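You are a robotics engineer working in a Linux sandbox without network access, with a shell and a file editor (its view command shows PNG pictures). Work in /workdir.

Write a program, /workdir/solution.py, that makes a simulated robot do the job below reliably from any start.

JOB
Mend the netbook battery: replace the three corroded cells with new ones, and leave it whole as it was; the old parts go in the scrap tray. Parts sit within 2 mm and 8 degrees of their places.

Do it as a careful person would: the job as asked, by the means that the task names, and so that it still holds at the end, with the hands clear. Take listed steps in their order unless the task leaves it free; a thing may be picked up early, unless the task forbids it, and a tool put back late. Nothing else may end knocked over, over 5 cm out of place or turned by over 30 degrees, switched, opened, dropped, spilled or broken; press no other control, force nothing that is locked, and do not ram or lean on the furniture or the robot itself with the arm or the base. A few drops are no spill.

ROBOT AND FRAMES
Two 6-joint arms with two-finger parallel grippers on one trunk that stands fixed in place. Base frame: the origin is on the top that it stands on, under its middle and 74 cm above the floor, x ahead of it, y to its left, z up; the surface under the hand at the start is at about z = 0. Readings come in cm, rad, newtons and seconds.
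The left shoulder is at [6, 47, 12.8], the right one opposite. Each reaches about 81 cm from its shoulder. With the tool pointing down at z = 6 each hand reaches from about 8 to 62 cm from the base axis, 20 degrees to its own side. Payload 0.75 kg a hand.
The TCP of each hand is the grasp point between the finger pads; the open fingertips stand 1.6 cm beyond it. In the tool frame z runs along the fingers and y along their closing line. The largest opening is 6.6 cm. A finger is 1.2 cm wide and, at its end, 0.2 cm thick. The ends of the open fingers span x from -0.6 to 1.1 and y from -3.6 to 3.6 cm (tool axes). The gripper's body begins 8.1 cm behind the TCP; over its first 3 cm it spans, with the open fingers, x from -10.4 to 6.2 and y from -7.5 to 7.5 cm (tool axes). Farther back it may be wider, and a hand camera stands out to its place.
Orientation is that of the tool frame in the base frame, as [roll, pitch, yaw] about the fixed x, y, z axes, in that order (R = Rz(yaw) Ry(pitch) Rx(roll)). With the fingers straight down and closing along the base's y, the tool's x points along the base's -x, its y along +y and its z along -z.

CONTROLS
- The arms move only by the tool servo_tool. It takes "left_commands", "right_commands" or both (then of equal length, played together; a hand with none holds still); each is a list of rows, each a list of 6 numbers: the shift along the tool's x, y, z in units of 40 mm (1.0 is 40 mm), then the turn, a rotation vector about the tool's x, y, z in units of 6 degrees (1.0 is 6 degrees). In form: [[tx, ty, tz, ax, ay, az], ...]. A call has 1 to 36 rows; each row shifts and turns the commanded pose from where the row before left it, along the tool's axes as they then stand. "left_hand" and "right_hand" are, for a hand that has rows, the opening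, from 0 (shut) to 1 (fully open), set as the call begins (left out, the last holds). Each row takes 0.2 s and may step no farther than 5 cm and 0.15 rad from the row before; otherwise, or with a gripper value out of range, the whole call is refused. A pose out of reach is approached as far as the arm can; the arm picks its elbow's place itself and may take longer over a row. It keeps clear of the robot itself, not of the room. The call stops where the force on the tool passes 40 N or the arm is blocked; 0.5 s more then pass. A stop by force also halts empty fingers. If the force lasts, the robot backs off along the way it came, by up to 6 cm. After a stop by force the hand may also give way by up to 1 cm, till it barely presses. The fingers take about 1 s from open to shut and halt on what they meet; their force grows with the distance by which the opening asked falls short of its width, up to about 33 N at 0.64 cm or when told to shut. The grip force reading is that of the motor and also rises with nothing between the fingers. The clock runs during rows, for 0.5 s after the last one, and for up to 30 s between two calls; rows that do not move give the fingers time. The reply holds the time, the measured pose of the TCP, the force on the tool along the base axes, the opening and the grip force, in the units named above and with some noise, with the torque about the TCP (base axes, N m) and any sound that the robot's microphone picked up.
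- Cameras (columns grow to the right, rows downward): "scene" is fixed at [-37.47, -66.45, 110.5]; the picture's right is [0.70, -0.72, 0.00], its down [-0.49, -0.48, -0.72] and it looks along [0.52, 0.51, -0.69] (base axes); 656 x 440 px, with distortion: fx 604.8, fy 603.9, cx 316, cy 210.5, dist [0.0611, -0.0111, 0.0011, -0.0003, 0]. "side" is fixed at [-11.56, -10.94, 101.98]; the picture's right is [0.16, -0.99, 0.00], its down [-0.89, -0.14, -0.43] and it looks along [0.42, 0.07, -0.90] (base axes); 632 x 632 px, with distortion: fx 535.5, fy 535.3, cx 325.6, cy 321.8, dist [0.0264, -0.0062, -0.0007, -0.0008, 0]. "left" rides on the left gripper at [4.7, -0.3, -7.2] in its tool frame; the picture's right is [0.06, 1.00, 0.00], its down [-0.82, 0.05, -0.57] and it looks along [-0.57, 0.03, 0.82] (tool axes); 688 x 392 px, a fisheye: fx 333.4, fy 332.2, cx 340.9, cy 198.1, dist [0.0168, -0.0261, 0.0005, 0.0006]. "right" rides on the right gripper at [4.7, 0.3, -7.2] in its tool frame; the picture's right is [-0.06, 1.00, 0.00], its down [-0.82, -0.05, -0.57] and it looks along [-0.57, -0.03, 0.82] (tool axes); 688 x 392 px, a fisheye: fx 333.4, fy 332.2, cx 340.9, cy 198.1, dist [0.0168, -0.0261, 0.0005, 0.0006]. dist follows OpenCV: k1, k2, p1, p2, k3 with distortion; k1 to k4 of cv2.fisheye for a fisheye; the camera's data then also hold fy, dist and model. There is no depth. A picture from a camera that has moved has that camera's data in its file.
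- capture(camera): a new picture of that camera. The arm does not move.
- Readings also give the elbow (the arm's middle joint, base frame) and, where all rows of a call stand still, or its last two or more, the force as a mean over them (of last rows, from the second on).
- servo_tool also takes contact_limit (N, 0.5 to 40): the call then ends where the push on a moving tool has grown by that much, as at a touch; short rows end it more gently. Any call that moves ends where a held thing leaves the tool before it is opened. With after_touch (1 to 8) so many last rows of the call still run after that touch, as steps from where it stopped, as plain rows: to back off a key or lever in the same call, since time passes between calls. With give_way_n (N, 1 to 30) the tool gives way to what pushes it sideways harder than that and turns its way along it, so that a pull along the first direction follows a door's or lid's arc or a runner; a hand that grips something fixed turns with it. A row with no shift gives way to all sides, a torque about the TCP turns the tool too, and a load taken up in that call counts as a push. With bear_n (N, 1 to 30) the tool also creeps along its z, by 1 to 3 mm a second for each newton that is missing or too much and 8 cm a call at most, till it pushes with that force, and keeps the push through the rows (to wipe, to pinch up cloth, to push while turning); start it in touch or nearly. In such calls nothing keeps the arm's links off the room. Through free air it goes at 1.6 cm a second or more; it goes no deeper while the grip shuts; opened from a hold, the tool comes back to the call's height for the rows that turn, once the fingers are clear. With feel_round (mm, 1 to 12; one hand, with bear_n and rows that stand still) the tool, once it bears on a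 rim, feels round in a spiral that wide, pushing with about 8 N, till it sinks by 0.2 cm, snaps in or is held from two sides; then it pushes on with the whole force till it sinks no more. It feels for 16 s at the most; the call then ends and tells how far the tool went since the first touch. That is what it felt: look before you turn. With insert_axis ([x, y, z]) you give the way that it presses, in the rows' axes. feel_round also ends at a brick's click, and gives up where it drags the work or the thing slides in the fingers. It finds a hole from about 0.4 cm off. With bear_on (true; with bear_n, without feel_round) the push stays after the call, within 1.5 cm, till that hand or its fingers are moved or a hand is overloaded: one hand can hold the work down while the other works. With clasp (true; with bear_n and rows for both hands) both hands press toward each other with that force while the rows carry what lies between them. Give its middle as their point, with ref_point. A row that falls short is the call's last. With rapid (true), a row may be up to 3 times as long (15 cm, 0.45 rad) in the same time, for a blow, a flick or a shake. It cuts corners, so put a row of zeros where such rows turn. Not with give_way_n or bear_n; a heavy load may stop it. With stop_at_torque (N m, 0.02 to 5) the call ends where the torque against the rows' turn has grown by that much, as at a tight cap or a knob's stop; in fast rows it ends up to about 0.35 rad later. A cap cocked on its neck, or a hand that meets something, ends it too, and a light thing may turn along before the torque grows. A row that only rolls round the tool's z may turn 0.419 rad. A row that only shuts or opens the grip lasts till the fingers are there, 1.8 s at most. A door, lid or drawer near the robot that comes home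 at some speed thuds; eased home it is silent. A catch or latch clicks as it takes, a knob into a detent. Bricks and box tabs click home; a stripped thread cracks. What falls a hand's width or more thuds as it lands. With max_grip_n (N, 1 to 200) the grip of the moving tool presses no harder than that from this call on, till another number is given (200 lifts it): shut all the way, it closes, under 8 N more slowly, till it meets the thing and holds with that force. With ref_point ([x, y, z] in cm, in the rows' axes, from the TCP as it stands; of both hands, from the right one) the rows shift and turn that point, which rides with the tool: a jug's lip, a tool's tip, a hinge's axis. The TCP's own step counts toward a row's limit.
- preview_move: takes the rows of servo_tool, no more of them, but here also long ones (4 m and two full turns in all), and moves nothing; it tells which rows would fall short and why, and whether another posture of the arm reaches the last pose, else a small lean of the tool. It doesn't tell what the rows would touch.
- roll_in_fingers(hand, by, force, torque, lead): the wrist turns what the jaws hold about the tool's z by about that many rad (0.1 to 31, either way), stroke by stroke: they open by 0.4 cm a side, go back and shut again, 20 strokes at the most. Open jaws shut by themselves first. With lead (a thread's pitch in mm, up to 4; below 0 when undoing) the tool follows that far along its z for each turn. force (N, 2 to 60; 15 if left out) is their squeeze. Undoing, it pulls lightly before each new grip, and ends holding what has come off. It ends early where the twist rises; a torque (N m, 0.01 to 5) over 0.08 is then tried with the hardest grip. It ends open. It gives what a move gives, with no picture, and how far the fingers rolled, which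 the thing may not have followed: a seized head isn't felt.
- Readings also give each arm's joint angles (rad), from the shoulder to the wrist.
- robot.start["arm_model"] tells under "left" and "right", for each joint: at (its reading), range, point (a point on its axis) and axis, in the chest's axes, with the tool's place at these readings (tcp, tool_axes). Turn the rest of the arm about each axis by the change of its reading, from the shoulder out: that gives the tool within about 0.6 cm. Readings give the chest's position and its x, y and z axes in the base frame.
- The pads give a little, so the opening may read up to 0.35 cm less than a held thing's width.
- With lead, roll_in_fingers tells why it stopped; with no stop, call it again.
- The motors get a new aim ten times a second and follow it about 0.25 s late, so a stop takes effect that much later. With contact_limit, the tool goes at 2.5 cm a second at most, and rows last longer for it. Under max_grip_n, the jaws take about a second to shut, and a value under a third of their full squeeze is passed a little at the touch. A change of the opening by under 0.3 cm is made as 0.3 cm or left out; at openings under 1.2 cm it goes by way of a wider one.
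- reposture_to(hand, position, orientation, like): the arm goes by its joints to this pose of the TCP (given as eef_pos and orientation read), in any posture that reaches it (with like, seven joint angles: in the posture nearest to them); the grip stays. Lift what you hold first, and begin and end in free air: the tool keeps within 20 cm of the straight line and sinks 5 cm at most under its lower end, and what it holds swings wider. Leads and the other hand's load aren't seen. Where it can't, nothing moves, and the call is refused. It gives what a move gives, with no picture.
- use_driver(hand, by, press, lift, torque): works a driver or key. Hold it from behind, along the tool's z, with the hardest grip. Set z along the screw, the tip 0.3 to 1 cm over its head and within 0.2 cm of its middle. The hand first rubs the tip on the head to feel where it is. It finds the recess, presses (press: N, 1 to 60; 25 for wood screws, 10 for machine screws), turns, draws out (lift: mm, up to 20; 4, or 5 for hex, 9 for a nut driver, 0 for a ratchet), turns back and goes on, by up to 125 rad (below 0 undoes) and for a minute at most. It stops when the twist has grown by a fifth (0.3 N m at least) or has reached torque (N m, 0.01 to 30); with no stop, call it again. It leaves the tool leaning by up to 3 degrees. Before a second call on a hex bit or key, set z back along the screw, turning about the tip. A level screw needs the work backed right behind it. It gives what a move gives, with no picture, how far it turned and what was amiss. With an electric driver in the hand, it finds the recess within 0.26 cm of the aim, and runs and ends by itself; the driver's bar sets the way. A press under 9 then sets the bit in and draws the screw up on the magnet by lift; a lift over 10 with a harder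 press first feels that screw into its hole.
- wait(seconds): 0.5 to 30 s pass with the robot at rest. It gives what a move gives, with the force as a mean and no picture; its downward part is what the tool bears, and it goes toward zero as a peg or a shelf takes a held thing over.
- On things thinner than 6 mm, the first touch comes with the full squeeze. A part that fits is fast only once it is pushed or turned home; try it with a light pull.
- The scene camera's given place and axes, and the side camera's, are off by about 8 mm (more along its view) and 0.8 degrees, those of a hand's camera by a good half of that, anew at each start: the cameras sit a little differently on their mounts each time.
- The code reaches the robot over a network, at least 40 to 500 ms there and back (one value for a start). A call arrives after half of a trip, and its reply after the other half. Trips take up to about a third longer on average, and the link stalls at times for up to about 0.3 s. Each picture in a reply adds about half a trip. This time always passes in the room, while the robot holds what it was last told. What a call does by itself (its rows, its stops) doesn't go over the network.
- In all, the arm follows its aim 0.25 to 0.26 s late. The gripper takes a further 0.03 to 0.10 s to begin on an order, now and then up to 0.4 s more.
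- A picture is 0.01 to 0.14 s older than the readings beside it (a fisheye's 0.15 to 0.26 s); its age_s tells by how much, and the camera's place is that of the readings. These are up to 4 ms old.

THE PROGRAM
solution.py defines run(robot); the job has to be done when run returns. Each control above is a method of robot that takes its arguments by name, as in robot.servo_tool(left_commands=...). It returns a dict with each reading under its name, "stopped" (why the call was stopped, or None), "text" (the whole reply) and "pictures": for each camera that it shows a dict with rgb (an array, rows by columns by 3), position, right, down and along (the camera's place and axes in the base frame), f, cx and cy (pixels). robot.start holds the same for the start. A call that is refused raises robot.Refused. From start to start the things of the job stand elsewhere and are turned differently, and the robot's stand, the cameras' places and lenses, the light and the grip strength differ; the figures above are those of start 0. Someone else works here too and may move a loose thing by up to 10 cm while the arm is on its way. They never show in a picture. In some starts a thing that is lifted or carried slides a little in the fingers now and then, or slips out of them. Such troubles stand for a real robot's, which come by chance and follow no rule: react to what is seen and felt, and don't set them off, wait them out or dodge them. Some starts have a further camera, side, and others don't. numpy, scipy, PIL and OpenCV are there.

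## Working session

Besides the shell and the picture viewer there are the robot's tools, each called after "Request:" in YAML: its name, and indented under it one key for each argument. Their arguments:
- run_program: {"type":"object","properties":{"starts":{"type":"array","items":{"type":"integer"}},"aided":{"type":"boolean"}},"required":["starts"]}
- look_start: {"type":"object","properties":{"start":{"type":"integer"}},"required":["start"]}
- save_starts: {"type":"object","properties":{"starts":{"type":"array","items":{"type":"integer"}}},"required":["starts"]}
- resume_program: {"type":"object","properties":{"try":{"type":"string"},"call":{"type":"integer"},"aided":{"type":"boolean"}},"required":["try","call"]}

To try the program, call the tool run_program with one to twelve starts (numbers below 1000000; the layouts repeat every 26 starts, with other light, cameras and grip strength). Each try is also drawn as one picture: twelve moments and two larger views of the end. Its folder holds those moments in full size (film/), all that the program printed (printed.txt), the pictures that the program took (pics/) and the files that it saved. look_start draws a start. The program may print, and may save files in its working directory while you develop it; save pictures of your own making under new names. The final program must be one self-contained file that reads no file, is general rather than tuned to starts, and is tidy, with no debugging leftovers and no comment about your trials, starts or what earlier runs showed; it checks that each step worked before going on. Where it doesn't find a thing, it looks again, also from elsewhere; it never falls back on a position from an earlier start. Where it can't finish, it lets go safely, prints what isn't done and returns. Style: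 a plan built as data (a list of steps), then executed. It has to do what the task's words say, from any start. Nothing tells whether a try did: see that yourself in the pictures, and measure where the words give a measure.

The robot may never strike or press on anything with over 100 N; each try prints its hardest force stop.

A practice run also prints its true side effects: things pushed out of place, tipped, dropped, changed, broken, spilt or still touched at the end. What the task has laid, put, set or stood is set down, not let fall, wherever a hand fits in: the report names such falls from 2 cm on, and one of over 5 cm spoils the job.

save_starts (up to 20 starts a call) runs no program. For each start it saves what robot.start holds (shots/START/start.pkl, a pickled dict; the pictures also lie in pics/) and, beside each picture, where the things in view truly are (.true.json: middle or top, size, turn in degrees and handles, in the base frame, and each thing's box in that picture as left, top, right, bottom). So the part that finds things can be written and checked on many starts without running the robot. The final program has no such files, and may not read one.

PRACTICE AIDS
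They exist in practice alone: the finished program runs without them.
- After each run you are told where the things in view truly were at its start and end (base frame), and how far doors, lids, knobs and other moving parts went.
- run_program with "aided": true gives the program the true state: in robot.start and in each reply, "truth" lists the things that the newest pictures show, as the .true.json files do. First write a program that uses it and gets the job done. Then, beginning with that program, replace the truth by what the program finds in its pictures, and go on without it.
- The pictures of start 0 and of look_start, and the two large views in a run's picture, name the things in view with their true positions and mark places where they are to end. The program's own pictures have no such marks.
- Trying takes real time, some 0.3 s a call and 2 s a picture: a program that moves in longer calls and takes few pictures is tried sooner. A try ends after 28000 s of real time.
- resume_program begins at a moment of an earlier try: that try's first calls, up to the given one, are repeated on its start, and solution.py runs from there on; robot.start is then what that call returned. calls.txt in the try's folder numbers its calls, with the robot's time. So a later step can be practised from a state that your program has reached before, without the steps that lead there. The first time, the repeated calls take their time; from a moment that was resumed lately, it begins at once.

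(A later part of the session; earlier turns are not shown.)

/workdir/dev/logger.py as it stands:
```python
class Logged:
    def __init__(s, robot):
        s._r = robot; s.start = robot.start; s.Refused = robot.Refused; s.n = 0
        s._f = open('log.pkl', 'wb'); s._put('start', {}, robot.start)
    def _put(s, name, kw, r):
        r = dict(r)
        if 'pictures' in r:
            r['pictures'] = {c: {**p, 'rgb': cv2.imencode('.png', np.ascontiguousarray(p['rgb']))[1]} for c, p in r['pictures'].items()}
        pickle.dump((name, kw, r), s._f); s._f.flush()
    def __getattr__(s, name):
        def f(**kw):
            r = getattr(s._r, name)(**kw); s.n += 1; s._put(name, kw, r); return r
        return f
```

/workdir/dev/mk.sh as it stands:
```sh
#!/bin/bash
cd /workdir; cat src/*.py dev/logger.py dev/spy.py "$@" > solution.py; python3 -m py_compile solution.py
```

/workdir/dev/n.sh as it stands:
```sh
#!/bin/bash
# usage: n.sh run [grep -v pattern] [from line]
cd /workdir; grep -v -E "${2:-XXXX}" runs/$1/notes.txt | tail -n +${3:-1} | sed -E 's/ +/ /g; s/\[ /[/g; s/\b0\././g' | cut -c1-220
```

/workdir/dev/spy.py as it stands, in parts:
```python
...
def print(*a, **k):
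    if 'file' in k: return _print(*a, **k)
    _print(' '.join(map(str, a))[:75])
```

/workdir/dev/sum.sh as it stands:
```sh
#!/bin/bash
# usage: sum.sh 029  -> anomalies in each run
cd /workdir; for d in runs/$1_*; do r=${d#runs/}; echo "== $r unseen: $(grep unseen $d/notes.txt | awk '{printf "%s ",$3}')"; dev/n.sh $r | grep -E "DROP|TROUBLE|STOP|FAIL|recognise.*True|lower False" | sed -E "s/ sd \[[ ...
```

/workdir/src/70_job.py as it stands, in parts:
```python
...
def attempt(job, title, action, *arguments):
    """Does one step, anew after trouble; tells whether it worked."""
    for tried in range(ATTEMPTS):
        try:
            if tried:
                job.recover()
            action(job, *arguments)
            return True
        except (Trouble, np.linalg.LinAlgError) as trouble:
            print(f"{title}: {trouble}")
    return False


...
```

Request:
run_program:
  starts: [170,171,172,173,174,175,176,177,178,179,180,181]

```text
start 170: the program ran to its end; ended at 535 s after 372 calls; force stops 0; side effects: none; picture: runs/039_start170/film.png
truly, at the start (base frame, cm): green cell middle [23.7, 37.1, 0.9], turned -159.0 degrees; green cell middle [46.3, 10.9, 0.9], turned 86.0 degrees; green cell middle [42.5, 25.0, 0.9], turned 42.0 degrees; battery lid middle [35.6, 18.0, 2.2], turned -90.0 degrees; scrap tray top [42.4, -9.4, 0.4], turned -76.0 degrees; scrap tray middle [42.4, -9.4, 1.2], turned -76.0 degrees; cell rest middle [37.6, 41.5, 0.7], turned -90.0 degrees; battery case middle [35.6, 18.0, 1.4], turned -90.0 degrees; battery leaflet middle [66.3, 20.8, 13.3], turned -90.0 degrees
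truly, at the end (base frame, cm): green cell middle [35.5, 24.0, 1.1], turned -89.0 degrees; green cell middle [35.8, 10.3, 1.2], turned -89.0 degrees; green cell middle [35.6, 17.1, 1.2], turned -89.0 degrees; battery lid middle [35.6, 17.1, 2.2], turned -89.0 degrees; corroded cell middle [41.9, -8.3, 1.3], turned -76.0 degrees; corroded cell middle [44.3, -8.1, 1.3], turned -84.0 degrees; corroded cell middle [39.4, -9.9, 1.3], turned -71.0 degrees; scrap tray top [42.6, -9.4, 0.4], turned -75.0 degrees; cell rest middle [37.6, 41.5, 0.7], turned -90.0 degrees; battery case middle [35.6, 17.1, 1.4], turned -89.0 degrees; scrap tray middle [42.6, -9.4, 1.2], turned -75.0 degrees; battery leaflet middle [66.3, 20.8, 13.3], turned -90.0 degrees
lay new cell 3 in, red end to plus: the new cell slipped out of the fingers
The battery is mended.

start 171: the program ran to its end; ended at 562 s after 353 calls; force stops 0; side effects: none; picture: runs/039_start171/film.png
truly, at the start (base frame, cm): green cell middle [18.5, 8.5, 0.9], turned -12.0 degrees; green cell middle [26.7, 33.0, 0.9], turned -10.0 degrees; green cell middle [18.5, 32.3, 0.9], turned -161.0 degrees; battery lid middle [30.6, 18.0, 2.2], turned -90.0 degrees; scrap tray top [19.2, -1.9, 0.4], turned -84.0 degrees; cell rest middle [31.6, 41.3, 0.7], turned -112.0 degrees; battery leaflet middle [56.2, 27.8, 13.3], turned -95.0 degrees; battery case middle [30.6, 18.0, 1.4], turned -90.0 degrees
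truly, at the end (base frame, cm): green cell middle [30.7, 10.5, 1.2], turned -91.0 degrees; green cell middle [30.7, 17.4, 1.2], turned -90.0 degrees; green cell middle [30.7, 24.3, 1.2], turned -90.0 degrees; battery lid middle [30.7, 17.4, 2.2], turned -90.0 degrees; corroded cell middle [18.6, -1.7, 1.3], turned 96.0 degrees; corroded cell middle [22.0, -1.3, 1.3], turned 95.0 degrees; corroded cell middle [15.5, -2.0, 1.3], turned 95.0 degrees; scrap tray top [19.2, -1.9, 0.4], turned -84.0 degrees; cell rest middle [31.6, 41.3, 0.7], turned -112.0 degrees; battery case middle [30.7, 17.4, 1.4], turned -90.0 degrees; battery leaflet middle [56.2, 27.8, 13.3], turned -95.0 degrees; scrap tray middle [19.2, -1.9, 1.2], turned -84.0 degrees
The battery is mended.

start 172: the program ran to its end; ended at 524 s after 328 calls; force stops 0; side effects: none; picture: runs/039_start172/film.png
truly, at the start (base frame, cm): green cell middle [33.4, 24.2, 0.9], turned 54.0 degrees; green cell middle [4.5, 27.1, 0.9], turned -2.0 degrees; green cell middle [40.5, 44.1, 0.9], turned -45.0 degrees; battery lid middle [25.6, 18.0, 2.2], turned -90.0 degrees; scrap tray top [28.0, -10.9, 0.4], turned -116.0 degrees; cell rest middle [27.6, 41.5, 0.7], turned -90.0 degrees; battery case middle [25.6, 18.0, 1.4], turned -90.0 degrees; battery leaflet middle [56.5, 18.0, 13.3], turned -90.0 degrees; scrap tray middle [28.0, -10.9, 1.2], turned -116.0 degrees
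truly, at the end (base frame, cm): green cell middle [25.6, 11.2, 1.2], turned -90.0 degrees; green cell middle [25.6, 18.1, 1.2], turned -90.0 degrees; green cell middle [25.6, 25.0, 1.2], turned -90.0 degrees; battery lid middle [25.6, 18.1, 2.2], turned -90.0 degrees; corroded cell middle [31.4, -13.6, 1.3], turned -125.0 degrees; corroded cell middle [28.4, -11.5, 1.3], turned -116.0 degrees; corroded cell middle [24.9, -9.9, 1.3], turned -116.0 degrees; scrap tray top [28.0, -11.0, 0.4], turned -116.0 degrees; cell rest middle [27.6, 41.5, 0.7], turned -90.0 degrees; battery case middle [25.6, 18.1, 1.4], turned -90.0 degrees; scrap tray middle [28.0, -11.0, 1.2], turned -116.0 degrees; battery leaflet middle [56.5, 18.0, 13.3], turned -90.0 degrees
The battery is mended.

start 173: the program ran to its end; ended at 543 s after 331 calls; force stops 0; side effects: none; picture: runs/039_start173/film.png
truly, at the start (base frame, cm): green cell middle [46.4, 22.9, 0.9], turned -168.0 degrees; green cell middle [19.9, 31.9, 0.9], turned 137.0 degrees; green cell middle [44.7, 35.2, 0.9], turned -39.0 degrees; battery lid middle [35.6, 28.0, 2.2], turned -90.0 degrees; scrap tray top [34.7, 0.5, 0.4], turned -76.0 degrees; battery case middle [35.6, 28.0, 1.4], turned -90.0 degrees; cell rest middle [37.6, 51.5, 0.7], turned -90.0 degrees
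truly, at the end (base frame, cm): green cell middle [35.0, 20.7, 1.2], turned -91.0 degrees; green cell middle [35.1, 34.5, 1.2], turned -91.0 degrees; green cell middle [35.1, 27.6, 1.2], turned -90.0 degrees; battery lid middle [35.1, 27.6, 2.2], turned -91.0 degrees; corroded cell middle [35.4, 0.5, 1.3], turned -76.0 degrees; corroded cell middle [38.4, 1.3, 1.3], turned -76.0 degrees; corroded cell middle [31.8, -0.4, 1.3], turned -76.0 degrees; scrap tray top [34.7, 0.4, 0.4], turned -76.0 degrees; battery case middle [35.1, 27.6, 1.4], turned -91.0 degrees; cell rest middle [37.6, 51.5, 0.7], turned -90.0 degrees; scrap tray middle [34.7, 0.4, 1.2], turned -76.0 degrees; battery leaflet middle [63.9, 15.2, 13.3], turned -88.0 degrees
The battery is mended.

start 174: the program ran to its end; ended at 514 s after 362 calls; force stops 0; side effects: none; picture: runs/039_start174/film.png
truly, at the start (base frame, cm): green cell middle [6.7, 31.2, 0.9], turned 105.0 degrees; green cell middle [38.4, 44.6, 0.9], turned -111.0 degrees; green cell middle [13.0, 22.8, 0.9], turned 131.0 degrees; battery lid middle [25.6, 23.0, 2.2], turned -90.0 degrees; scrap tray top [29.6, -0.5, 0.4], turned -106.0 degrees; cell rest middle [27.6, 46.5, 0.7], turned -90.0 degrees; battery leaflet middle [55.4, 30.6, 13.3], turned -95.0 degrees; battery case middle [25.6, 23.0, 1.4], turned -90.0 degrees
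truly, at the end (base frame, cm): green cell middle [26.1, 22.6, 1.2], turned -90.0 degrees; green cell middle [26.1, 29.5, 1.2], turned -90.0 degrees; green cell middle [26.0, 15.7, 1.2], turned -90.0 degrees; battery lid middle [26.0, 22.6, 2.2], turned -90.0 degrees; corroded cell middle [30.0, -0.4, 1.3], turned -106.0 degrees; corroded cell middle [32.9, -1.8, 1.3], turned -106.0 degrees; corroded cell middle [26.0, 1.0, 1.3], turned 73.0 degrees; scrap tray top [29.6, -0.5, 0.4], turned -106.0 degrees; battery case middle [26.0, 22.6, 1.4], turned -90.0 degrees; cell rest middle [27.6, 46.5, 0.7], turned -90.0 degrees; battery leaflet middle [55.4, 30.6, 13.3], turned -95.0 degrees; scrap tray middle [29.6, -0.5, 1.2], turned -106.0 degrees
The battery is mended.

start 175: the program ran to its end; ended at 573 s after 365 calls; force stops 0; side effects: none; picture: runs/039_start175/film.png
truly, at the start (base frame, cm): green cell middle [37.3, 42.1, 0.9], turned -106.0 degrees; green cell middle [11.5, 34.3, 0.9], turned -135.0 degrees; green cell middle [34.9, 22.1, 0.9], turned 14.0 degrees; battery lid middle [25.6, 28.0, 2.2], turned -90.0 degrees; scrap tray top [21.4, 2.7, 0.4], turned -59.0 degrees; battery leaflet middle [52.9, 38.2, 13.3], turned -94.0 degrees; cell rest middle [27.6, 51.5, 0.7], turned -90.0 degrees; battery case middle [25.6, 28.0, 1.4], turned -90.0 degrees
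truly, at the end (base frame, cm): green cell middle [25.8, 34.6, 1.2], turned -90.0 degrees; green cell middle [25.8, 27.7, 1.2], turned -90.0 degrees; green cell middle [25.8, 20.8, 1.2], turned -90.0 degrees; battery lid middle [25.7, 27.7, 2.2], turned -90.0 degrees; corroded cell middle [21.4, 2.9, 1.3], turned 122.0 degrees; corroded cell middle [24.1, 4.6, 1.3], turned 121.0 degrees; corroded cell middle [18.5, 1.3, 1.3], turned 121.0 degrees; scrap tray top [21.4, 2.8, 0.4], turned -59.0 degrees; battery case middle [25.7, 27.7, 1.4], turned -90.0 degrees; battery leaflet middle [52.9, 38.2, 13.3], turned -94.0 degrees; cell rest middle [27.6, 51.5, 0.7], turned -90.0 degrees; scrap tray middle [21.4, 2.8, 1.2], turned -59.0 degrees
lay new cell 3 in, red end to plus: the new cell is not where it was
The battery is mended.

start 176: the program ran to its end; ended at 611 s after 335 calls; force stops 0; side effects: none; picture: runs/039_start176/film.png
truly, at the start (base frame, cm): green cell middle [43.4, 28.4, 0.9], turned 112.0 degrees; green cell middle [23.8, 32.4, 0.9], turned 176.0 degrees; green cell middle [22.6, 17.0, 0.9], turned 109.0 degrees; battery lid middle [35.6, 18.0, 2.2], turned -90.0 degrees; scrap tray top [40.3, -10.3, 0.4], turned -129.0 degrees; cell rest middle [37.6, 41.5, 0.7], turned -90.0 degrees; scrap tray middle [40.3, -10.3, 1.2], turned -129.0 degrees; battery case middle [35.6, 18.0, 1.4], turned -90.0 degrees; battery leaflet middle [65.7, 20.6, 13.3], turned -90.0 degrees
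truly, at the end (base frame, cm): green cell middle [35.9, 17.9, 1.2], turned -90.0 degrees; green cell middle [35.9, 24.9, 1.1], turned -90.0 degrees; green cell middle [35.8, 11.0, 1.2], turned -90.0 degrees; battery lid middle [35.8, 18.0, 2.2], turned -90.0 degrees; corroded cell middle [44.8, -12.8, 1.3], turned -128.0 degrees; corroded cell middle [40.7, -9.4, 1.3], turned -116.0 degrees; corroded cell middle [37.5, -8.3, 1.3], turned -124.0 degrees; scrap tray top [40.1, -10.2, 0.4], turned -129.0 degrees; battery case middle [35.8, 18.0, 1.4], turned -90.0 degrees; cell rest middle [37.6, 41.5, 0.7], turned -90.0 degrees; scrap tray middle [40.1, -10.2, 1.2], turned -129.0 degrees; battery leaflet middle [65.7, 20.6, 13.3], turned -90.0 degrees
The battery is mended.

start 177: the program ran to its end; ended at 559 s after 344 calls; force stops 0; side effects: none; picture: runs/039_start177/film.png
truly, at the start (base frame, cm): green cell middle [10.7, 31.2, 0.9], turned 0.0 degrees; green cell middle [12.9, 20.6, 0.9], turned -161.0 degrees; green cell middle [37.7, 26.2, 0.9], turned 78.0 degrees; battery lid middle [30.6, 18.0, 2.2], turned -90.0 degrees; scrap tray top [33.9, -11.3, 0.4], turned -96.0 degrees; scrap tray middle [33.9, -11.3, 1.2], turned -96.0 degrees; battery case middle [30.6, 18.0, 1.4], turned -90.0 degrees; cell rest middle [32.6, 41.5, 0.7], turned -90.0 degrees; battery leaflet middle [57.0, 14.4, 13.3], turned -92.0 degrees
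truly, at the end (base frame, cm): green cell middle [30.1, 24.5, 1.1], turned -89.0 degrees; green cell middle [30.3, 17.6, 1.2], turned -89.0 degrees; green cell middle [30.4, 10.8, 1.2], turned -89.0 degrees; battery lid middle [30.3, 17.6, 2.2], turned -89.0 degrees; corroded cell middle [34.9, -11.2, 1.3], turned -95.0 degrees; corroded cell middle [37.3, -11.9, 1.3], turned -98.0 degrees; corroded cell middle [31.0, -11.3, 1.3], turned -95.0 degrees; scrap tray top [33.8, -11.5, 0.4], turned -96.0 degrees; battery case middle [30.3, 17.6, 1.4], turned -89.0 degrees; cell rest middle [32.6, 41.5, 0.7], turned -90.0 degrees; scrap tray middle [33.8, -11.5, 1.2], turned -96.0 degrees; battery leaflet middle [57.0, 14.4, 13.3], turned -92.0 degrees
The battery is mended.

start 178: the program ran to its end; ended at 460 s after 331 calls; force stops 0; side effects: none; picture: runs/039_start178/film.png
truly, at the start (base frame, cm): green cell middle [45.6, 36.5, 0.9], turned -81.0 degrees; green cell middle [20.6, 41.4, 0.9], turned -119.0 degrees; green cell middle [39.6, 12.2, 0.9], turned -90.0 degrees; battery lid middle [30.6, 18.0, 2.2], turned -90.0 degrees; scrap tray top [24.6, -7.5, 0.4], turned -114.0 degrees; cell rest middle [32.6, 41.5, 0.7], turned -90.0 degrees; battery case middle [30.6, 18.0, 1.4], turned -90.0 degrees; battery leaflet middle [58.0, 9.4, 13.3], turned -81.0 degrees
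truly, at the end (base frame, cm): green cell middle [30.7, 17.3, 1.2], turned -88.0 degrees; green cell middle [30.5, 24.2, 1.2], turned -88.0 degrees; green cell middle [30.8, 10.4, 1.2], turned -88.0 degrees; battery lid middle [30.6, 17.3, 2.2], turned -89.0 degrees; corroded cell middle [25.1, -7.8, 1.3], turned -113.0 degrees; corroded cell middle [27.9, -8.8, 1.3], turned -112.0 degrees; corroded cell middle [21.6, -6.2, 1.3], turned -113.0 degrees; scrap tray top [24.8, -7.5, 0.4], turned -113.0 degrees; cell rest middle [32.6, 41.5, 0.7], turned -90.0 degrees; battery case middle [30.6, 17.3, 1.4], turned -88.0 degrees; scrap tray middle [24.8, -7.5, 1.2], turned -113.0 degrees; battery leaflet middle [58.0, 9.4, 13.3], turned -81.0 degrees
The battery is mended.

start 179: the program ran to its end; ended at 492 s after 325 calls; force stops 0; side effects: none; picture: runs/039_start179/film.png
truly, at the start (base frame, cm): green cell middle [48.9, 52.4, 0.9], turned -119.0 degrees; green cell middle [43.7, 19.2, 0.9], turned 159.0 degrees; green cell middle [27.6, 11.2, 0.9], turned 9.0 degrees; battery lid middle [35.6, 18.0, 2.2], turned -90.0 degrees; scrap tray top [39.2, -8.7, 0.4], turned -129.0 degrees; cell rest middle [37.6, 41.5, 0.7], turned -90.0 degrees; battery case middle [35.6, 18.0, 1.4], turned -90.0 degrees; battery leaflet middle [61.8, 23.7, 13.3], turned -83.0 degrees; scrap tray middle [39.2, -8.7, 1.2], turned -129.0 degrees
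truly, at the end (base frame, cm): green cell middle [36.0, 24.8, 1.2], turned -90.0 degrees; green cell middle [35.9, 17.9, 1.2], turned -90.0 degrees; green cell middle [35.8, 10.9, 1.1], turned -90.0 degrees; battery lid middle [35.9, 17.9, 2.2], turned -90.0 degrees; corroded cell middle [43.5, -11.2, 1.3], turned -121.0 degrees; corroded cell middle [39.6, -9.2, 1.3], turned -128.0 degrees; corroded cell middle [36.9, -6.9, 1.3], turned -129.0 degrees; scrap tray top [39.2, -8.7, 0.4], turned -129.0 degrees; battery case middle [35.9, 17.9, 1.4], turned -90.0 degrees; cell rest middle [37.6, 41.5, 0.7], turned -90.0 degrees; scrap tray middle [39.2, -8.7, 1.2], turned -129.0 degrees; battery leaflet middle [61.8, 23.7, 13.3], turned -83.0 degrees
The battery is mended.

start 180: the program ran to its end; ended at 512 s after 353 calls; force stops 0; side effects: none; picture: runs/039_start180/film.png
truly, at the start (base frame, cm): green cell middle [38.3, 26.4, 0.9], turned -163.0 degrees; green cell middle [15.1, 23.7, 0.9], turned -20.0 degrees; green cell middle [39.9, 15.3, 0.9], turned 143.0 degrees; battery lid middle [30.6, 18.0, 2.2], turned -90.0 degrees; scrap tray top [34.4, -10.7, 0.4], turned -67.0 degrees; cell rest middle [32.6, 41.5, 0.7], turned -90.0 degrees; battery case middle [30.6, 18.0, 1.4], turned -90.0 degrees; battery leaflet middle [58.1, 30.8, 13.3], turned -81.0 degrees; scrap tray middle [34.4, -10.7, 1.2], turned -67.0 degrees
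truly, at the end (base frame, cm): green cell middle [30.3, 17.7, 1.1], turned -89.0 degrees; green cell middle [30.2, 24.6, 1.2], turned -89.0 degrees; green cell middle [30.5, 10.8, 1.2], turned -89.0 degrees; battery lid middle [30.4, 17.7, 2.2], turned -89.0 degrees; corroded cell middle [35.1, -10.7, 1.3], turned -77.0 degrees; corroded cell middle [31.4, -12.2, 1.3], turned -68.0 degrees; corroded cell middle [38.5, -9.2, 1.3], turned -67.0 degrees; scrap tray top [34.5, -10.8, 0.4], turned -67.0 degrees; battery case middle [30.4, 17.7, 1.4], turned -89.0 degrees; cell rest middle [32.6, 41.5, 0.7], turned -90.0 degrees; scrap tray middle [34.5, -10.8, 1.2], turned -67.0 degrees; battery leaflet middle [58.1, 30.8, 13.3], turned -81.0 degrees
The battery is mended.

start 181: the program ran to its end; ended at 523 s after 381 calls; force stops 0; side effects: none; picture: runs/039_start181/film.png
truly, at the start (base frame, cm): green cell middle [14.2, 33.2, 0.9], turned 59.0 degrees; green cell middle [39.2, 19.0, 0.9], turned -114.0 degrees; green cell middle [39.4, 31.7, 0.9], turned 1.0 degrees; battery lid middle [30.6, 18.0, 2.2], turned -90.0 degrees; scrap tray top [35.4, -11.0, 0.4], turned -130.0 degrees; cell rest middle [32.6, 41.5, 0.7], turned -90.0 degrees; battery leaflet middle [56.4, 21.1, 13.3], turned -87.0 degrees; battery case middle [30.6, 18.0, 1.4], turned -90.0 degrees; scrap tray middle [35.4, -11.0, 1.2], turned -130.0 degrees
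truly, at the end (base frame, cm): green cell middle [31.6, 24.4, 1.2], turned -89.0 degrees; green cell middle [31.7, 10.6, 1.2], turned -90.0 degrees; green cell middle [31.6, 17.6, 1.2], turned -89.0 degrees; battery lid middle [31.6, 17.5, 2.2], turned -90.0 degrees; corroded cell middle [39.5, -14.4, 1.3], turned -130.0 degrees; corroded cell middle [35.6, -11.3, 1.3], turned -129.0 degrees; corroded cell middle [33.9, -9.8, 1.3], turned -127.0 degrees; scrap tray top [35.5, -10.9, 0.4], turned -130.0 degrees; cell rest middle [32.6, 41.5, 0.7], turned -90.0 degrees; battery case middle [31.6, 17.5, 1.4], turned -90.0 degrees; scrap tray middle [35.5, -10.9, 1.2], turned -130.0 degrees; battery leaflet middle [56.4, 21.1, 13.3], turned -87.0 degrees
put corroded cell 3 in the scrap tray: the corroded cell slipped out of the
The battery is mended.
```

```bash
cd /workdir; dev/sum.sh 039 110 | sed 's/ unseen.*//' | tr '\n' '~' | sed 's/~==/\n==/g' | tr '~' '\n'
```

```text
== 039_start170
[245] STOP left stopped in row 6 (left hand): the held thing left the tool; the commanded pose is now the meas
[245] TROUBLE the new cell slipped out of the fingers ['fit_cell:1636', 'take:1286', 'rise:1136', 'go:1090', '
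[249] recognise new cell True (23.44 36.37 .91 y-159.5)
== 039_start171
== 039_start172
== 039_start173
== 039_start174
[299] lower False (25.90 22.59 2.13 y-90.1) [.34 .41 .65 .34]
== 039_start175
[238] refit new cell FAIL (37.20 41.92 .88 y-106.8) sh .00 iv .87 n 4
[238] TROUBLE the new cell is not where it was ['fit_cell:1636', 'take:1284', 'close_on:1250']
[243] refit new cell FAIL (37.20 41.92 .88 y-106.8) sh .00 iv 1.00 n 4
[246] recognise new cell True (37.91 35.71 .86 y-90.6)
== 039_start176
== 039_start177
== 039_start178
== 039_start179
== 039_start180
== 039_start181
[149] STOP left stopped in row 7 (left hand): the held thing left the tool; the commanded pose is now the meas
[149] TROUBLE the corroded cell slipped out of the fingers ['scrap:1575', 'take:1286', 'rise:1136', 'go:1090',
[155] recognise corroded cell True (30.82 25.01 .91 y-88.9)
[314] lower False (31.10 17.74 2.16 y-89.5) [.2 .23 .66 .41]
```

View /workdir/runs/039_start181/film.png

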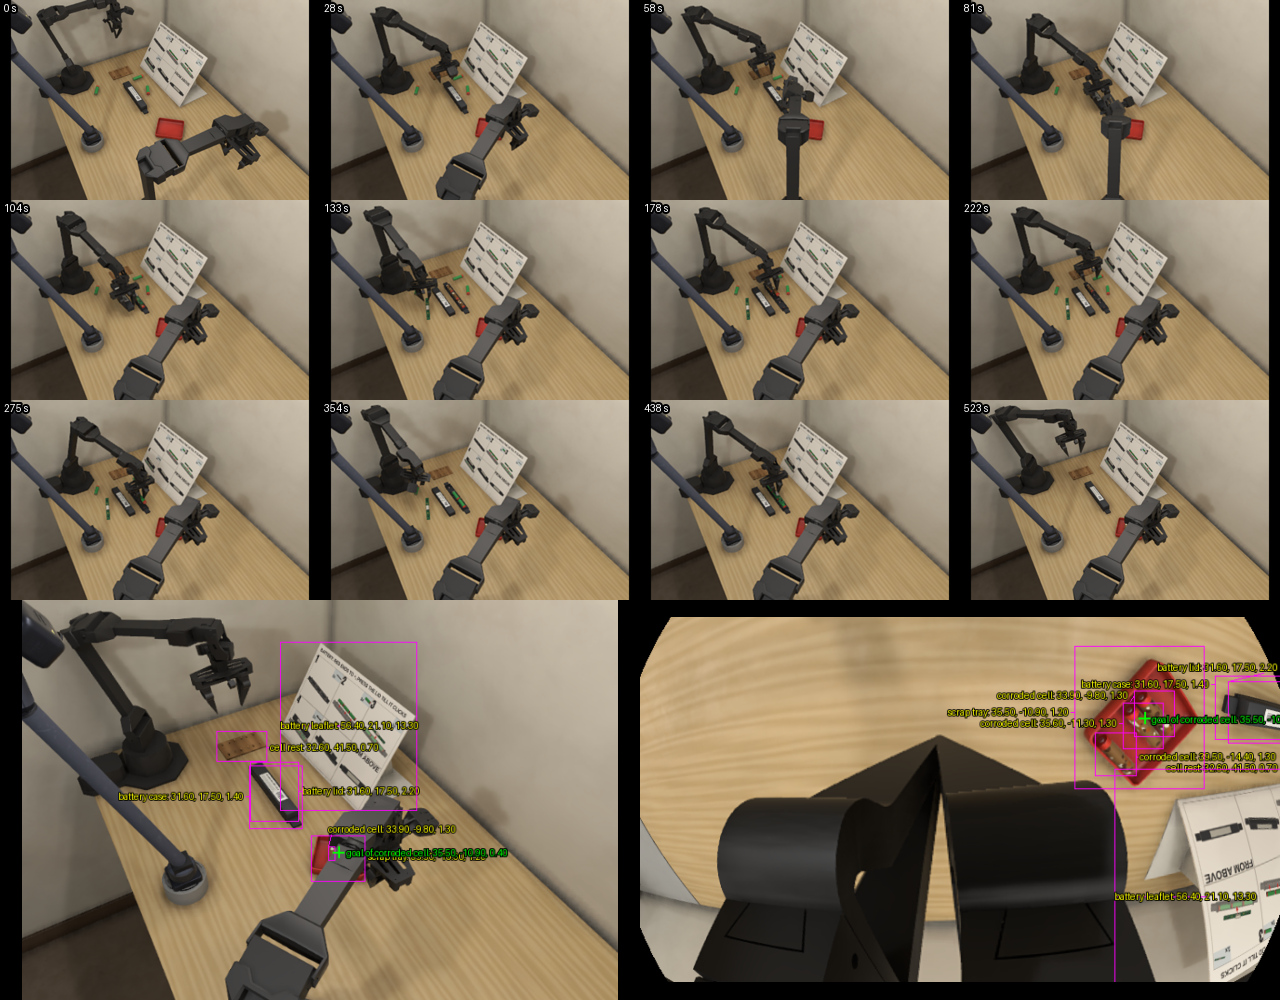

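```bash
cd /workdir; sed -i 's/except (Trouble, np.linalg.LinAlgError) as trouble/except (Trouble, ValueError) as trouble/' src/70_job.py; python3 -c "import numpy as np; print(issubclass(np.linalg.LinAlgError, ValueError), np.__version__)"; dev/mk.sh
```

```text
True 2.3.5
```

Request:
run_program:
  starts: [182,183,184,185,186,187,188,189,190,191,192,193]

```text
start 182: the program ran to its end; ended at 521 s after 370 calls; force stops 0; side effects: none; picture: runs/040_start182/film.png
truly, at the start (base frame, cm): green cell middle [36.2, 26.8, 0.9], turned 53.0 degrees; green cell middle [17.1, 20.0, 0.9], turned -59.0 degrees; green cell middle [17.7, 31.1, 0.9], turned -153.0 degrees; battery lid middle [25.6, 18.0, 2.2], turned -90.0 degrees; scrap tray top [25.5, -5.8, 0.4], turned -118.0 degrees; cell rest middle [27.6, 41.5, 0.7], turned -90.0 degrees; battery case middle [25.6, 18.0, 1.4], turned -90.0 degrees
truly, at the end (base frame, cm): green cell middle [26.1, 17.7, 1.2], turned -88.0 degrees; green cell middle [26.2, 10.7, 1.2], turned -88.0 degrees; green cell middle [25.8, 24.5, 1.1], turned -88.0 degrees; battery lid middle [26.0, 17.6, 2.2], turned -88.0 degrees; corroded cell middle [25.1, -6.0, 1.3], turned -116.0 degrees; corroded cell middle [28.1, -7.5, 1.3], turned -116.0 degrees; corroded cell middle [22.8, -4.5, 1.3], turned -118.0 degrees; scrap tray top [25.0, -5.7, 0.4], turned -116.0 degrees; cell rest middle [27.6, 41.5, 0.7], turned -90.0 degrees; battery case middle [26.0, 17.6, 1.4], turned -88.0 degrees; scrap tray middle [25.0, -5.7, 1.2], turned -116.0 degrees; battery leaflet middle [56.0, 8.8, 13.3], turned -94.0 degrees
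The battery is mended.

start 183: the program ran to its end; ended at 390 s after 184 calls; force stops 0; side effects: none; picture: runs/040_start183/film.png
truly, at the start (base frame, cm): green cell middle [25.7, 35.4, 0.9], turned -139.0 degrees; green cell middle [27.4, 20.0, 0.9], turned 59.0 degrees; green cell middle [11.5, 28.5, 0.9], turned 61.0 degrees; battery lid middle [20.6, 18.0, 2.2], turned -90.0 degrees; scrap tray top [23.5, -10.0, 0.4], turned -59.0 degrees; cell rest middle [25.4, 43.0, 0.7], turned -82.0 degrees; battery case middle [20.6, 18.0, 1.4], turned -90.0 degrees; battery leaflet middle [49.1, 15.0, 13.3], turned -95.0 degrees; scrap tray middle [23.5, -10.0, 1.2], turned -59.0 degrees
truly, at the end (base frame, cm): protection board middle [36.8, 42.5, 0.5], turned -89.0 degrees; green cell middle [25.7, 35.4, 0.9], turned -139.0 degrees; green cell middle [27.4, 20.0, 0.9], turned 59.0 degrees; green cell middle [11.5, 28.5, 0.9], turned 61.0 degrees; battery lid middle [32.2, 11.4, 1.3], turned -106.0 degrees; corroded cell middle [23.0, -9.5, 1.3], turned -59.0 degrees; corroded cell middle [26.5, -8.6, 1.3], turned -59.0 degrees; corroded cell middle [20.6, -12.1, 1.3], turned -59.0 degrees; scrap tray top [23.5, -10.0, 0.4], turned -59.0 degrees; scrap tray middle [23.5, -10.0, 1.2], turned -59.0 degrees; battery case middle [20.6, 18.1, 1.4], turned -89.0 degrees; battery leaflet middle [49.1, 15.0, 13.3], turned -95.0 degrees
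put corroded cell 3 in the scrap tray: a pose is out of reach
put corroded cell 3 in the scrap tray: a pose is out of reach
put corroded cell 3 in the scrap tray: a pose is out of reach
put corroded cell 3 in the scrap tray: a pose is out of reach
let go: a pose is out of reach
let go: a pose is out of reach
let go: a pose is out of reach
let go: a pose is out of reach
Not done: put corroded cell 3 in the scrap tray; read the pole marks; lay n

start 184: the program ran to its end; ended at 581 s after 331 calls; force stops 0; side effects: none; picture: runs/040_start184/film.png
truly, at the start (base frame, cm): green cell middle [37.5, 20.9, 0.9], turned -126.0 degrees; green cell middle [18.3, 18.5, 0.9], turned -30.0 degrees; green cell middle [22.1, 26.7, 0.9], turned 52.0 degrees; battery lid middle [30.6, 18.0, 2.2], turned -90.0 degrees; scrap tray top [21.7, -6.1, 0.4], turned -67.0 degrees; scrap tray middle [21.7, -6.1, 1.2], turned -67.0 degrees; battery case middle [30.6, 18.0, 1.4], turned -90.0 degrees; battery leaflet middle [53.7, 9.4, 13.3], turned -95.0 degrees; cell rest middle [32.6, 41.5, 0.7], turned -90.0 degrees
truly, at the end (base frame, cm): green cell middle [30.5, 11.1, 1.2], turned -90.0 degrees; green cell middle [30.5, 24.9, 1.2], turned -90.0 degrees; green cell middle [30.6, 18.0, 1.2], turned -90.0 degrees; battery lid middle [30.5, 18.0, 2.2], turned -90.0 degrees; corroded cell middle [21.8, -6.3, 1.3], turned -66.0 degrees; corroded cell middle [24.6, -5.1, 1.3], turned -67.0 degrees; corroded cell middle [18.9, -7.8, 1.3], turned -65.0 degrees; scrap tray top [21.7, -6.1, 0.4], turned -66.0 degrees; cell rest middle [32.6, 41.5, 0.7], turned -90.0 degrees; battery case middle [30.5, 18.0, 1.4], turned -90.0 degrees; scrap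 tray middle [21.7, -6.1, 1.2], turned -66.0 degrees; battery leaflet middle [53.7, 9.4, 13.3], turned -95.0 degrees
The battery is mended.

start 185: the program ran to its end; ended at 535 s after 356 calls; force stops 0; side effects: none; picture: runs/040_start185/film.png
truly, at the start (base frame, cm): green cell middle [46.9, 29.2, 0.9], turned -38.0 degrees; green cell middle [41.7, 18.3, 0.9], turned 72.0 degrees; green cell middle [45.9, 39.7, 0.9], turned -109.0 degrees; battery lid middle [35.6, 23.0, 2.2], turned -90.0 degrees; scrap tray top [28.4, -4.4, 0.4], turned -110.0 degrees; cell rest middle [37.6, 46.5, 0.7], turned -90.0 degrees; battery case middle [35.6, 23.0, 1.4], turned -90.0 degrees; battery leaflet middle [63.6, 22.0, 13.3], turned -83.0 degrees
truly, at the end (base frame, cm): green cell middle [36.1, 22.3, 1.2], turned -89.0 degrees; green cell middle [36.2, 15.4, 1.2], turned -89.0 degrees; green cell middle [36.0, 29.2, 1.2], turned -89.0 degrees; battery lid middle [36.1, 22.3, 2.2], turned -89.0 degrees; corroded cell middle [28.8, -4.5, 1.3], turned -109.0 degrees; corroded cell middle [31.6, -5.7, 1.3], turned -110.0 degrees; corroded cell middle [25.5, -3.6, 1.3], turned -109.0 degrees; scrap tray top [28.6, -4.5, 0.4], turned -110.0 degrees; battery case middle [36.1, 22.3, 1.4], turned -89.0 degrees; cell rest middle [37.6, 46.5, 0.7], turned -90.0 degrees; scrap tray middle [28.6, -4.5, 1.2], turned -110.0 degrees; battery leaflet middle [63.6, 22.0, 13.3], turned -83.0 degrees
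The battery is mended.

start 186: the program ran to its end; ended at 632 s after 348 calls; force stops 0; side effects: none; picture: runs/040_start186/film.png
truly, at the start (base frame, cm): green cell middle [45.8, 49.3, 0.9], turned -174.0 degrees; green cell middle [40.0, 17.9, 0.9], turned -104.0 degrees; green cell middle [23.1, 29.2, 0.9], turned -69.0 degrees; battery lid middle [30.6, 18.0, 2.2], turned -90.0 degrees; scrap tray top [29.9, -6.2, 0.4], turned -67.0 degrees; cell rest middle [32.6, 41.5, 0.7], turned -90.0 degrees; battery case middle [30.6, 18.0, 1.4], turned -90.0 degrees; battery leaflet middle [57.9, 13.1, 13.3], turned -94.0 degrees
truly, at the end (base frame, cm): green cell middle [30.6, 23.8, 1.1], turned -90.0 degrees; green cell middle [30.6, 10.0, 1.2], turned -90.0 degrees; green cell middle [30.5, 16.9, 1.2], turned -90.0 degrees; battery lid middle [30.5, 16.9, 2.2], turned -90.0 degrees; corroded cell middle [30.4, -6.0, 1.3], turned -57.0 degrees; corroded cell middle [33.6, -4.7, 1.3], turned -66.0 degrees; corroded cell middle [26.8, -7.7, 1.3], turned -67.0 degrees; scrap tray top [29.8, -6.2, 0.4], turned -67.0 degrees; battery case middle [30.5, 16.9, 1.4], turned -90.0 degrees; cell rest middle [32.6, 41.5, 0.7], turned -90.0 degrees; scrap tray middle [29.8, -6.2, 1.2], turned -67.0 degrees; battery leaflet middle [57.9, 13.1, 13.3], turned -94.0 degrees
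The battery is mended.

start 187: the program ran to its end; ended at 531 s after 342 calls; force stops 0; side effects: none; picture: runs/040_start187/film.png
truly, at the start (base frame, cm): green cell middle [37.9, 22.6, 0.9], turned -83.0 degrees; green cell middle [24.4, 5.8, 0.9], turned 118.0 degrees; green cell middle [10.1, 23.6, 0.9], turned 30.0 degrees; battery lid middle [30.6, 18.0, 2.2], turned -90.0 degrees; scrap tray top [29.7, -7.5, 0.4], turned -59.0 degrees; scrap tray middle [29.7, -7.5, 1.2], turned -59.0 degrees; battery case middle [30.6, 18.0, 1.4], turned -90.0 degrees; cell rest middle [32.6, 41.5, 0.7], turned -90.0 degrees; battery leaflet middle [59.8, 8.8, 13.3], turned -89.0 degrees
truly, at the end (base frame, cm): green cell middle [31.6, 16.6, 1.2], turned -88.0 degrees; green cell middle [31.7, 9.7, 1.2], turned -88.0 degrees; green cell middle [31.4, 23.5, 1.2], turned -88.0 degrees; battery lid middle [31.5, 16.6, 2.2], turned -88.0 degrees; corroded cell middle [28.5, -8.5, 1.3], turned -60.0 degrees; corroded cell middle [31.4, -6.2, 1.3], turned -59.0 degrees; corroded cell middle [26.9, -9.3, 1.3], turned -60.0 degrees; scrap tray top [29.8, -7.6, 0.4], turned -59.0 degrees; cell rest middle [32.6, 41.5, 0.7], turned -90.0 degrees; battery case middle [31.5, 16.6, 1.4], turned -88.0 degrees; scrap tray middle [29.8, -7.6, 1.2], turned -59.0 degrees; battery leaflet middle [59.8, 8.8, 13.3], turned -89.0 degrees
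The battery is mended.

start 188: the program ran to its end; ended at 580 s after 337 calls; force stops 0; side effects: none; picture: runs/040_start188/film.png
truly, at the start (base frame, cm): green cell middle [38.3, 28.7, 0.9], turned 94.0 degrees; green cell middle [19.1, 25.5, 0.9], turned -96.0 degrees; green cell middle [9.6, 32.4, 0.9], turned -112.0 degrees; battery lid middle [30.6, 18.0, 2.2], turned -90.0 degrees; scrap tray top [19.0, 3.5, 0.4], turned -96.0 degrees; cell rest middle [32.6, 41.5, 0.7], turned -90.0 degrees; battery case middle [30.6, 18.0, 1.4], turned -90.0 degrees
truly, at the end (base frame, cm): green cell middle [30.4, 17.8, 1.2], turned -89.0 degrees; green cell middle [30.4, 10.9, 1.2], turned -89.0 degrees; green cell middle [30.2, 24.7, 1.2], turned -89.0 degrees; battery lid middle [30.4, 17.8, 2.2], turned -89.0 degrees; corroded cell middle [18.5, 3.6, 1.3], turned 84.0 degrees; corroded cell middle [21.6, 3.3, 1.3], turned 84.0 degrees; corroded cell middle [15.7, 3.8, 1.3], turned 84.0 degrees; scrap tray top [19.0, 3.5, 0.4], turned -96.0 degrees; battery case middle [30.4, 17.8, 1.4], turned -89.0 degrees; cell rest middle [32.6, 41.5, 0.7], turned -90.0 degrees; scrap tray middle [19.0, 3.5, 1.2], turned -96.0 degrees; battery leaflet middle [53.1, 6.0, 13.3], turned -85.0 degrees
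The battery is mended.

start 189: the program ran to its end; ended at 599 s after 354 calls; force stops 0; side effects: none; picture: runs/040_start189/film.png
truly, at the start (base frame, cm): green cell middle [12.5, 25.7, 0.9], turned 161.0 degrees; green cell middle [20.4, 14.0, 0.9], turned -10.0 degrees; green cell middle [38.7, 4.5, 0.9], turned -95.0 degrees; battery lid middle [30.6, 18.0, 2.2], turned -90.0 degrees; scrap tray top [24.7, -6.5, 0.4], turned -108.0 degrees; cell rest middle [32.6, 41.5, 0.7], turned -90.0 degrees; battery case middle [30.6, 18.0, 1.4], turned -90.0 degrees; battery leaflet middle [56.2, 24.0, 13.3], turned -91.0 degrees
truly, at the end (base frame, cm): green cell middle [30.4, 24.4, 1.2], turned -89.0 degrees; green cell middle [30.4, 17.5, 1.2], turned -89.0 degrees; green cell middle [30.5, 10.6, 1.2], turned -89.0 degrees; battery lid middle [30.5, 17.5, 2.2], turned -89.0 degrees; corroded cell middle [24.7, -6.6, 1.3], turned -108.0 degrees; corroded cell middle [27.9, -7.7, 1.3], turned -108.0 degrees; corroded cell middle [21.5, -5.6, 1.3], turned -108.0 degrees; scrap tray top [24.7, -6.6, 0.4], turned -108.0 degrees; cell rest middle [32.6, 41.5, 0.7], turned -90.0 degrees; battery case middle [30.5, 17.5, 1.4], turned -89.0 degrees; battery leaflet middle [56.2, 24.0, 13.3], turned -91.0 degrees; scrap tray middle [24.7, -6.6, 1.2], turned -108.0 degrees
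lay new cell 2 in, red end to plus: the new cell slipped out of the fingers
The battery is mended.

start 190: the program ran to its end; ended at 543 s after 352 calls; force stops 0; side effects: none; picture: runs/040_start190/film.png
truly, at the start (base frame, cm): green cell middle [40.1, 11.7, 0.9], turned -14.0 degrees; green cell middle [41.1, 49.7, 0.9], turned -47.0 degrees; green cell middle [38.5, 35.3, 0.9], turned -62.0 degrees; battery lid middle [30.6, 23.0, 2.2], turned -90.0 degrees; scrap tray top [38.8, -5.0, 0.4], turned -74.0 degrees; cell rest middle [30.2, 49.3, 0.7], turned -87.0 degrees; battery leaflet middle [61.2, 26.7, 13.3], turned -92.0 degrees; battery case middle [30.6, 23.0, 1.4], turned -90.0 degrees
truly, at the end (base frame, cm): green cell middle [30.3, 16.0, 1.2], turned -90.0 degrees; green cell middle [30.3, 29.9, 1.2], turned -90.0 degrees; green cell middle [30.2, 23.0, 1.2], turned -90.0 degrees; battery lid middle [30.3, 23.0, 2.3], turned -90.0 degrees; corroded cell middle [39.0, -5.1, 1.3], turned -74.0 degrees; corroded cell middle [41.8, -4.2, 1.3], turned -74.0 degrees; corroded cell middle [36.3, -6.1, 1.3], turned -74.0 degrees; scrap tray top [38.8, -5.0, 0.4], turned -74.0 degrees; battery case middle [30.3, 23.0, 1.4], turned -90.0 degrees; cell rest middle [30.2, 49.3, 0.7], turned -87.0 degrees; battery leaflet middle [61.2, 26.7, 13.3], turned -92.0 degrees; scrap tray middle [38.8, -5.0, 1.2], turned -74.0 degrees
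The battery is mended.

start 191: the program ran to its end; ended at 503 s after 358 calls; force stops 0; side effects: none; picture: runs/040_start191/film.png
truly, at the start (base frame, cm): green cell middle [37.9, 21.8, 0.9], turned 91.0 degrees; green cell middle [34.0, 53.6, 0.9], turned -45.0 degrees; green cell middle [21.2, 45.8, 0.9], turned -92.0 degrees; battery lid middle [30.6, 18.0, 2.2], turned -90.0 degrees; scrap tray top [31.3, -7.5, 0.4], turned -73.0 degrees; cell rest middle [32.6, 41.5, 0.7], turned -90.0 degrees; battery case middle [30.6, 18.0, 1.4], turned -90.0 degrees; battery leaflet middle [58.2, 9.2, 13.3], turned -95.0 degrees
truly, at the end (base frame, cm): green cell middle [29.2, 11.3, 1.2], turned -91.0 degrees; green cell middle [29.5, 25.0, 1.2], turned -91.0 degrees; green cell middle [29.4, 18.1, 1.2], turned -91.0 degrees; battery lid middle [29.4, 18.2, 2.2], turned -91.0 degrees; corroded cell middle [31.5, -7.6, 1.3], turned -74.0 degrees; corroded cell middle [28.2, -8.7, 1.3], turned -74.0 degrees; corroded cell middle [34.3, -6.7, 1.3], turned -73.0 degrees; scrap tray top [31.3, -7.5, 0.4], turned -73.0 degrees; cell rest middle [32.6, 41.5, 0.7], turned -90.0 degrees; battery case middle [29.4, 18.2, 1.4], turned -91.0 degrees; scrap tray middle [31.3, -7.5, 1.2], turned -73.0 degrees; battery leaflet middle [58.2, 9.2, 13.3], turned -95.0 degrees
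The battery is mended.

start 192: the program ran to its end; ended at 686 s after 426 calls; force stops 0; side effects: none; picture: runs/040_start192/film.png
truly, at the start (base frame, cm): green cell middle [49.5, 22.7, 0.9], turned -99.0 degrees; green cell middle [46.9, 33.1, 0.9], turned 164.0 degrees; green cell middle [42.6, 49.9, 0.9], turned -22.0 degrees; battery lid middle [35.6, 18.0, 2.2], turned -90.0 degrees; scrap tray top [41.3, -8.9, 0.4], turned -96.0 degrees; cell rest middle [37.6, 41.5, 0.7], turned -90.0 degrees; battery case middle [35.6, 18.0, 1.4], turned -90.0 degrees; battery leaflet middle [65.0, 15.8, 13.3], turned -96.0 degrees; scrap tray middle [41.3, -8.9, 1.2], turned -96.0 degrees
truly, at the end (base frame, cm): green cell middle [35.7, 10.8, 1.2], turned -89.0 degrees; green cell middle [35.6, 17.7, 1.1], turned -89.0 degrees; green cell middle [35.5, 24.6, 1.1], turned -90.0 degrees; battery lid middle [35.6, 17.7, 2.2], turned -89.0 degrees; corroded cell middle [41.6, -8.0, 1.3], turned 78.0 degrees; corroded cell middle [44.8, -8.9, 1.3], turned -97.0 degrees; corroded cell middle [37.5, -7.5, 1.3], turned -96.0 degrees; scrap tray top [41.2, -8.9, 0.4], turned -96.0 degrees; cell rest middle [37.6, 41.5, 0.7], turned -90.0 degrees; battery case middle [35.6, 17.7, 1.4], turned -89.0 degrees; scrap tray middle [41.2, -8.9, 1.2], turned -96.0 degrees; battery leaflet middle [65.0, 15.8, 13.3], turned -96.0 degrees
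put corroded cell 3 in the scrap tray: the corroded cell slipped out of the
put corroded cell 3 in the scrap tray: the corroded cell slipped out of the
The battery is mended.

start 193: the program ran to its end; ended at 544 s after 345 calls; force stops 0; side effects: none; picture: runs/040_start193/film.png
truly, at the start (base frame, cm): green cell middle [46.9, 15.6, 0.9], turned -61.0 degrees; green cell middle [22.9, 22.3, 0.9], turned 57.0 degrees; green cell middle [58.6, 43.3, 0.9], turned -10.0 degrees; battery lid middle [35.6, 18.0, 2.2], turned -90.0 degrees; scrap tray top [31.8, -7.3, 0.4], turned -114.0 degrees; scrap tray middle [31.8, -7.3, 1.2], turned -114.0 degrees; battery case middle [35.6, 18.0, 1.4], turned -90.0 degrees; cell rest middle [37.6, 41.5, 0.7], turned -90.0 degrees; battery leaflet middle [64.3, 12.0, 13.3], turned -98.0 degrees
truly, at the end (base frame, cm): green cell middle [35.7, 10.5, 1.2], turned -90.0 degrees; green cell middle [35.7, 17.3, 1.2], turned -90.0 degrees; green cell middle [35.7, 24.3, 1.2], turned -90.0 degrees; battery lid middle [35.7, 17.3, 2.2], turned -89.0 degrees; corroded cell middle [31.7, -7.4, 1.3], turned -123.0 degrees; corroded cell middle [34.5, -8.1, 1.3], turned -113.0 degrees; corroded cell middle [29.3, -6.3, 1.3], turned -114.0 degrees; scrap tray top [31.8, -7.3, 0.4], turned -114.0 degrees; cell rest middle [37.6, 41.5, 0.7], turned -90.0 degrees; battery case middle [35.7, 17.3, 1.4], turned -90.0 degrees; scrap tray middle [31.8, -7.3, 1.2], turned -114.0 degrees
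The battery is mended.
```

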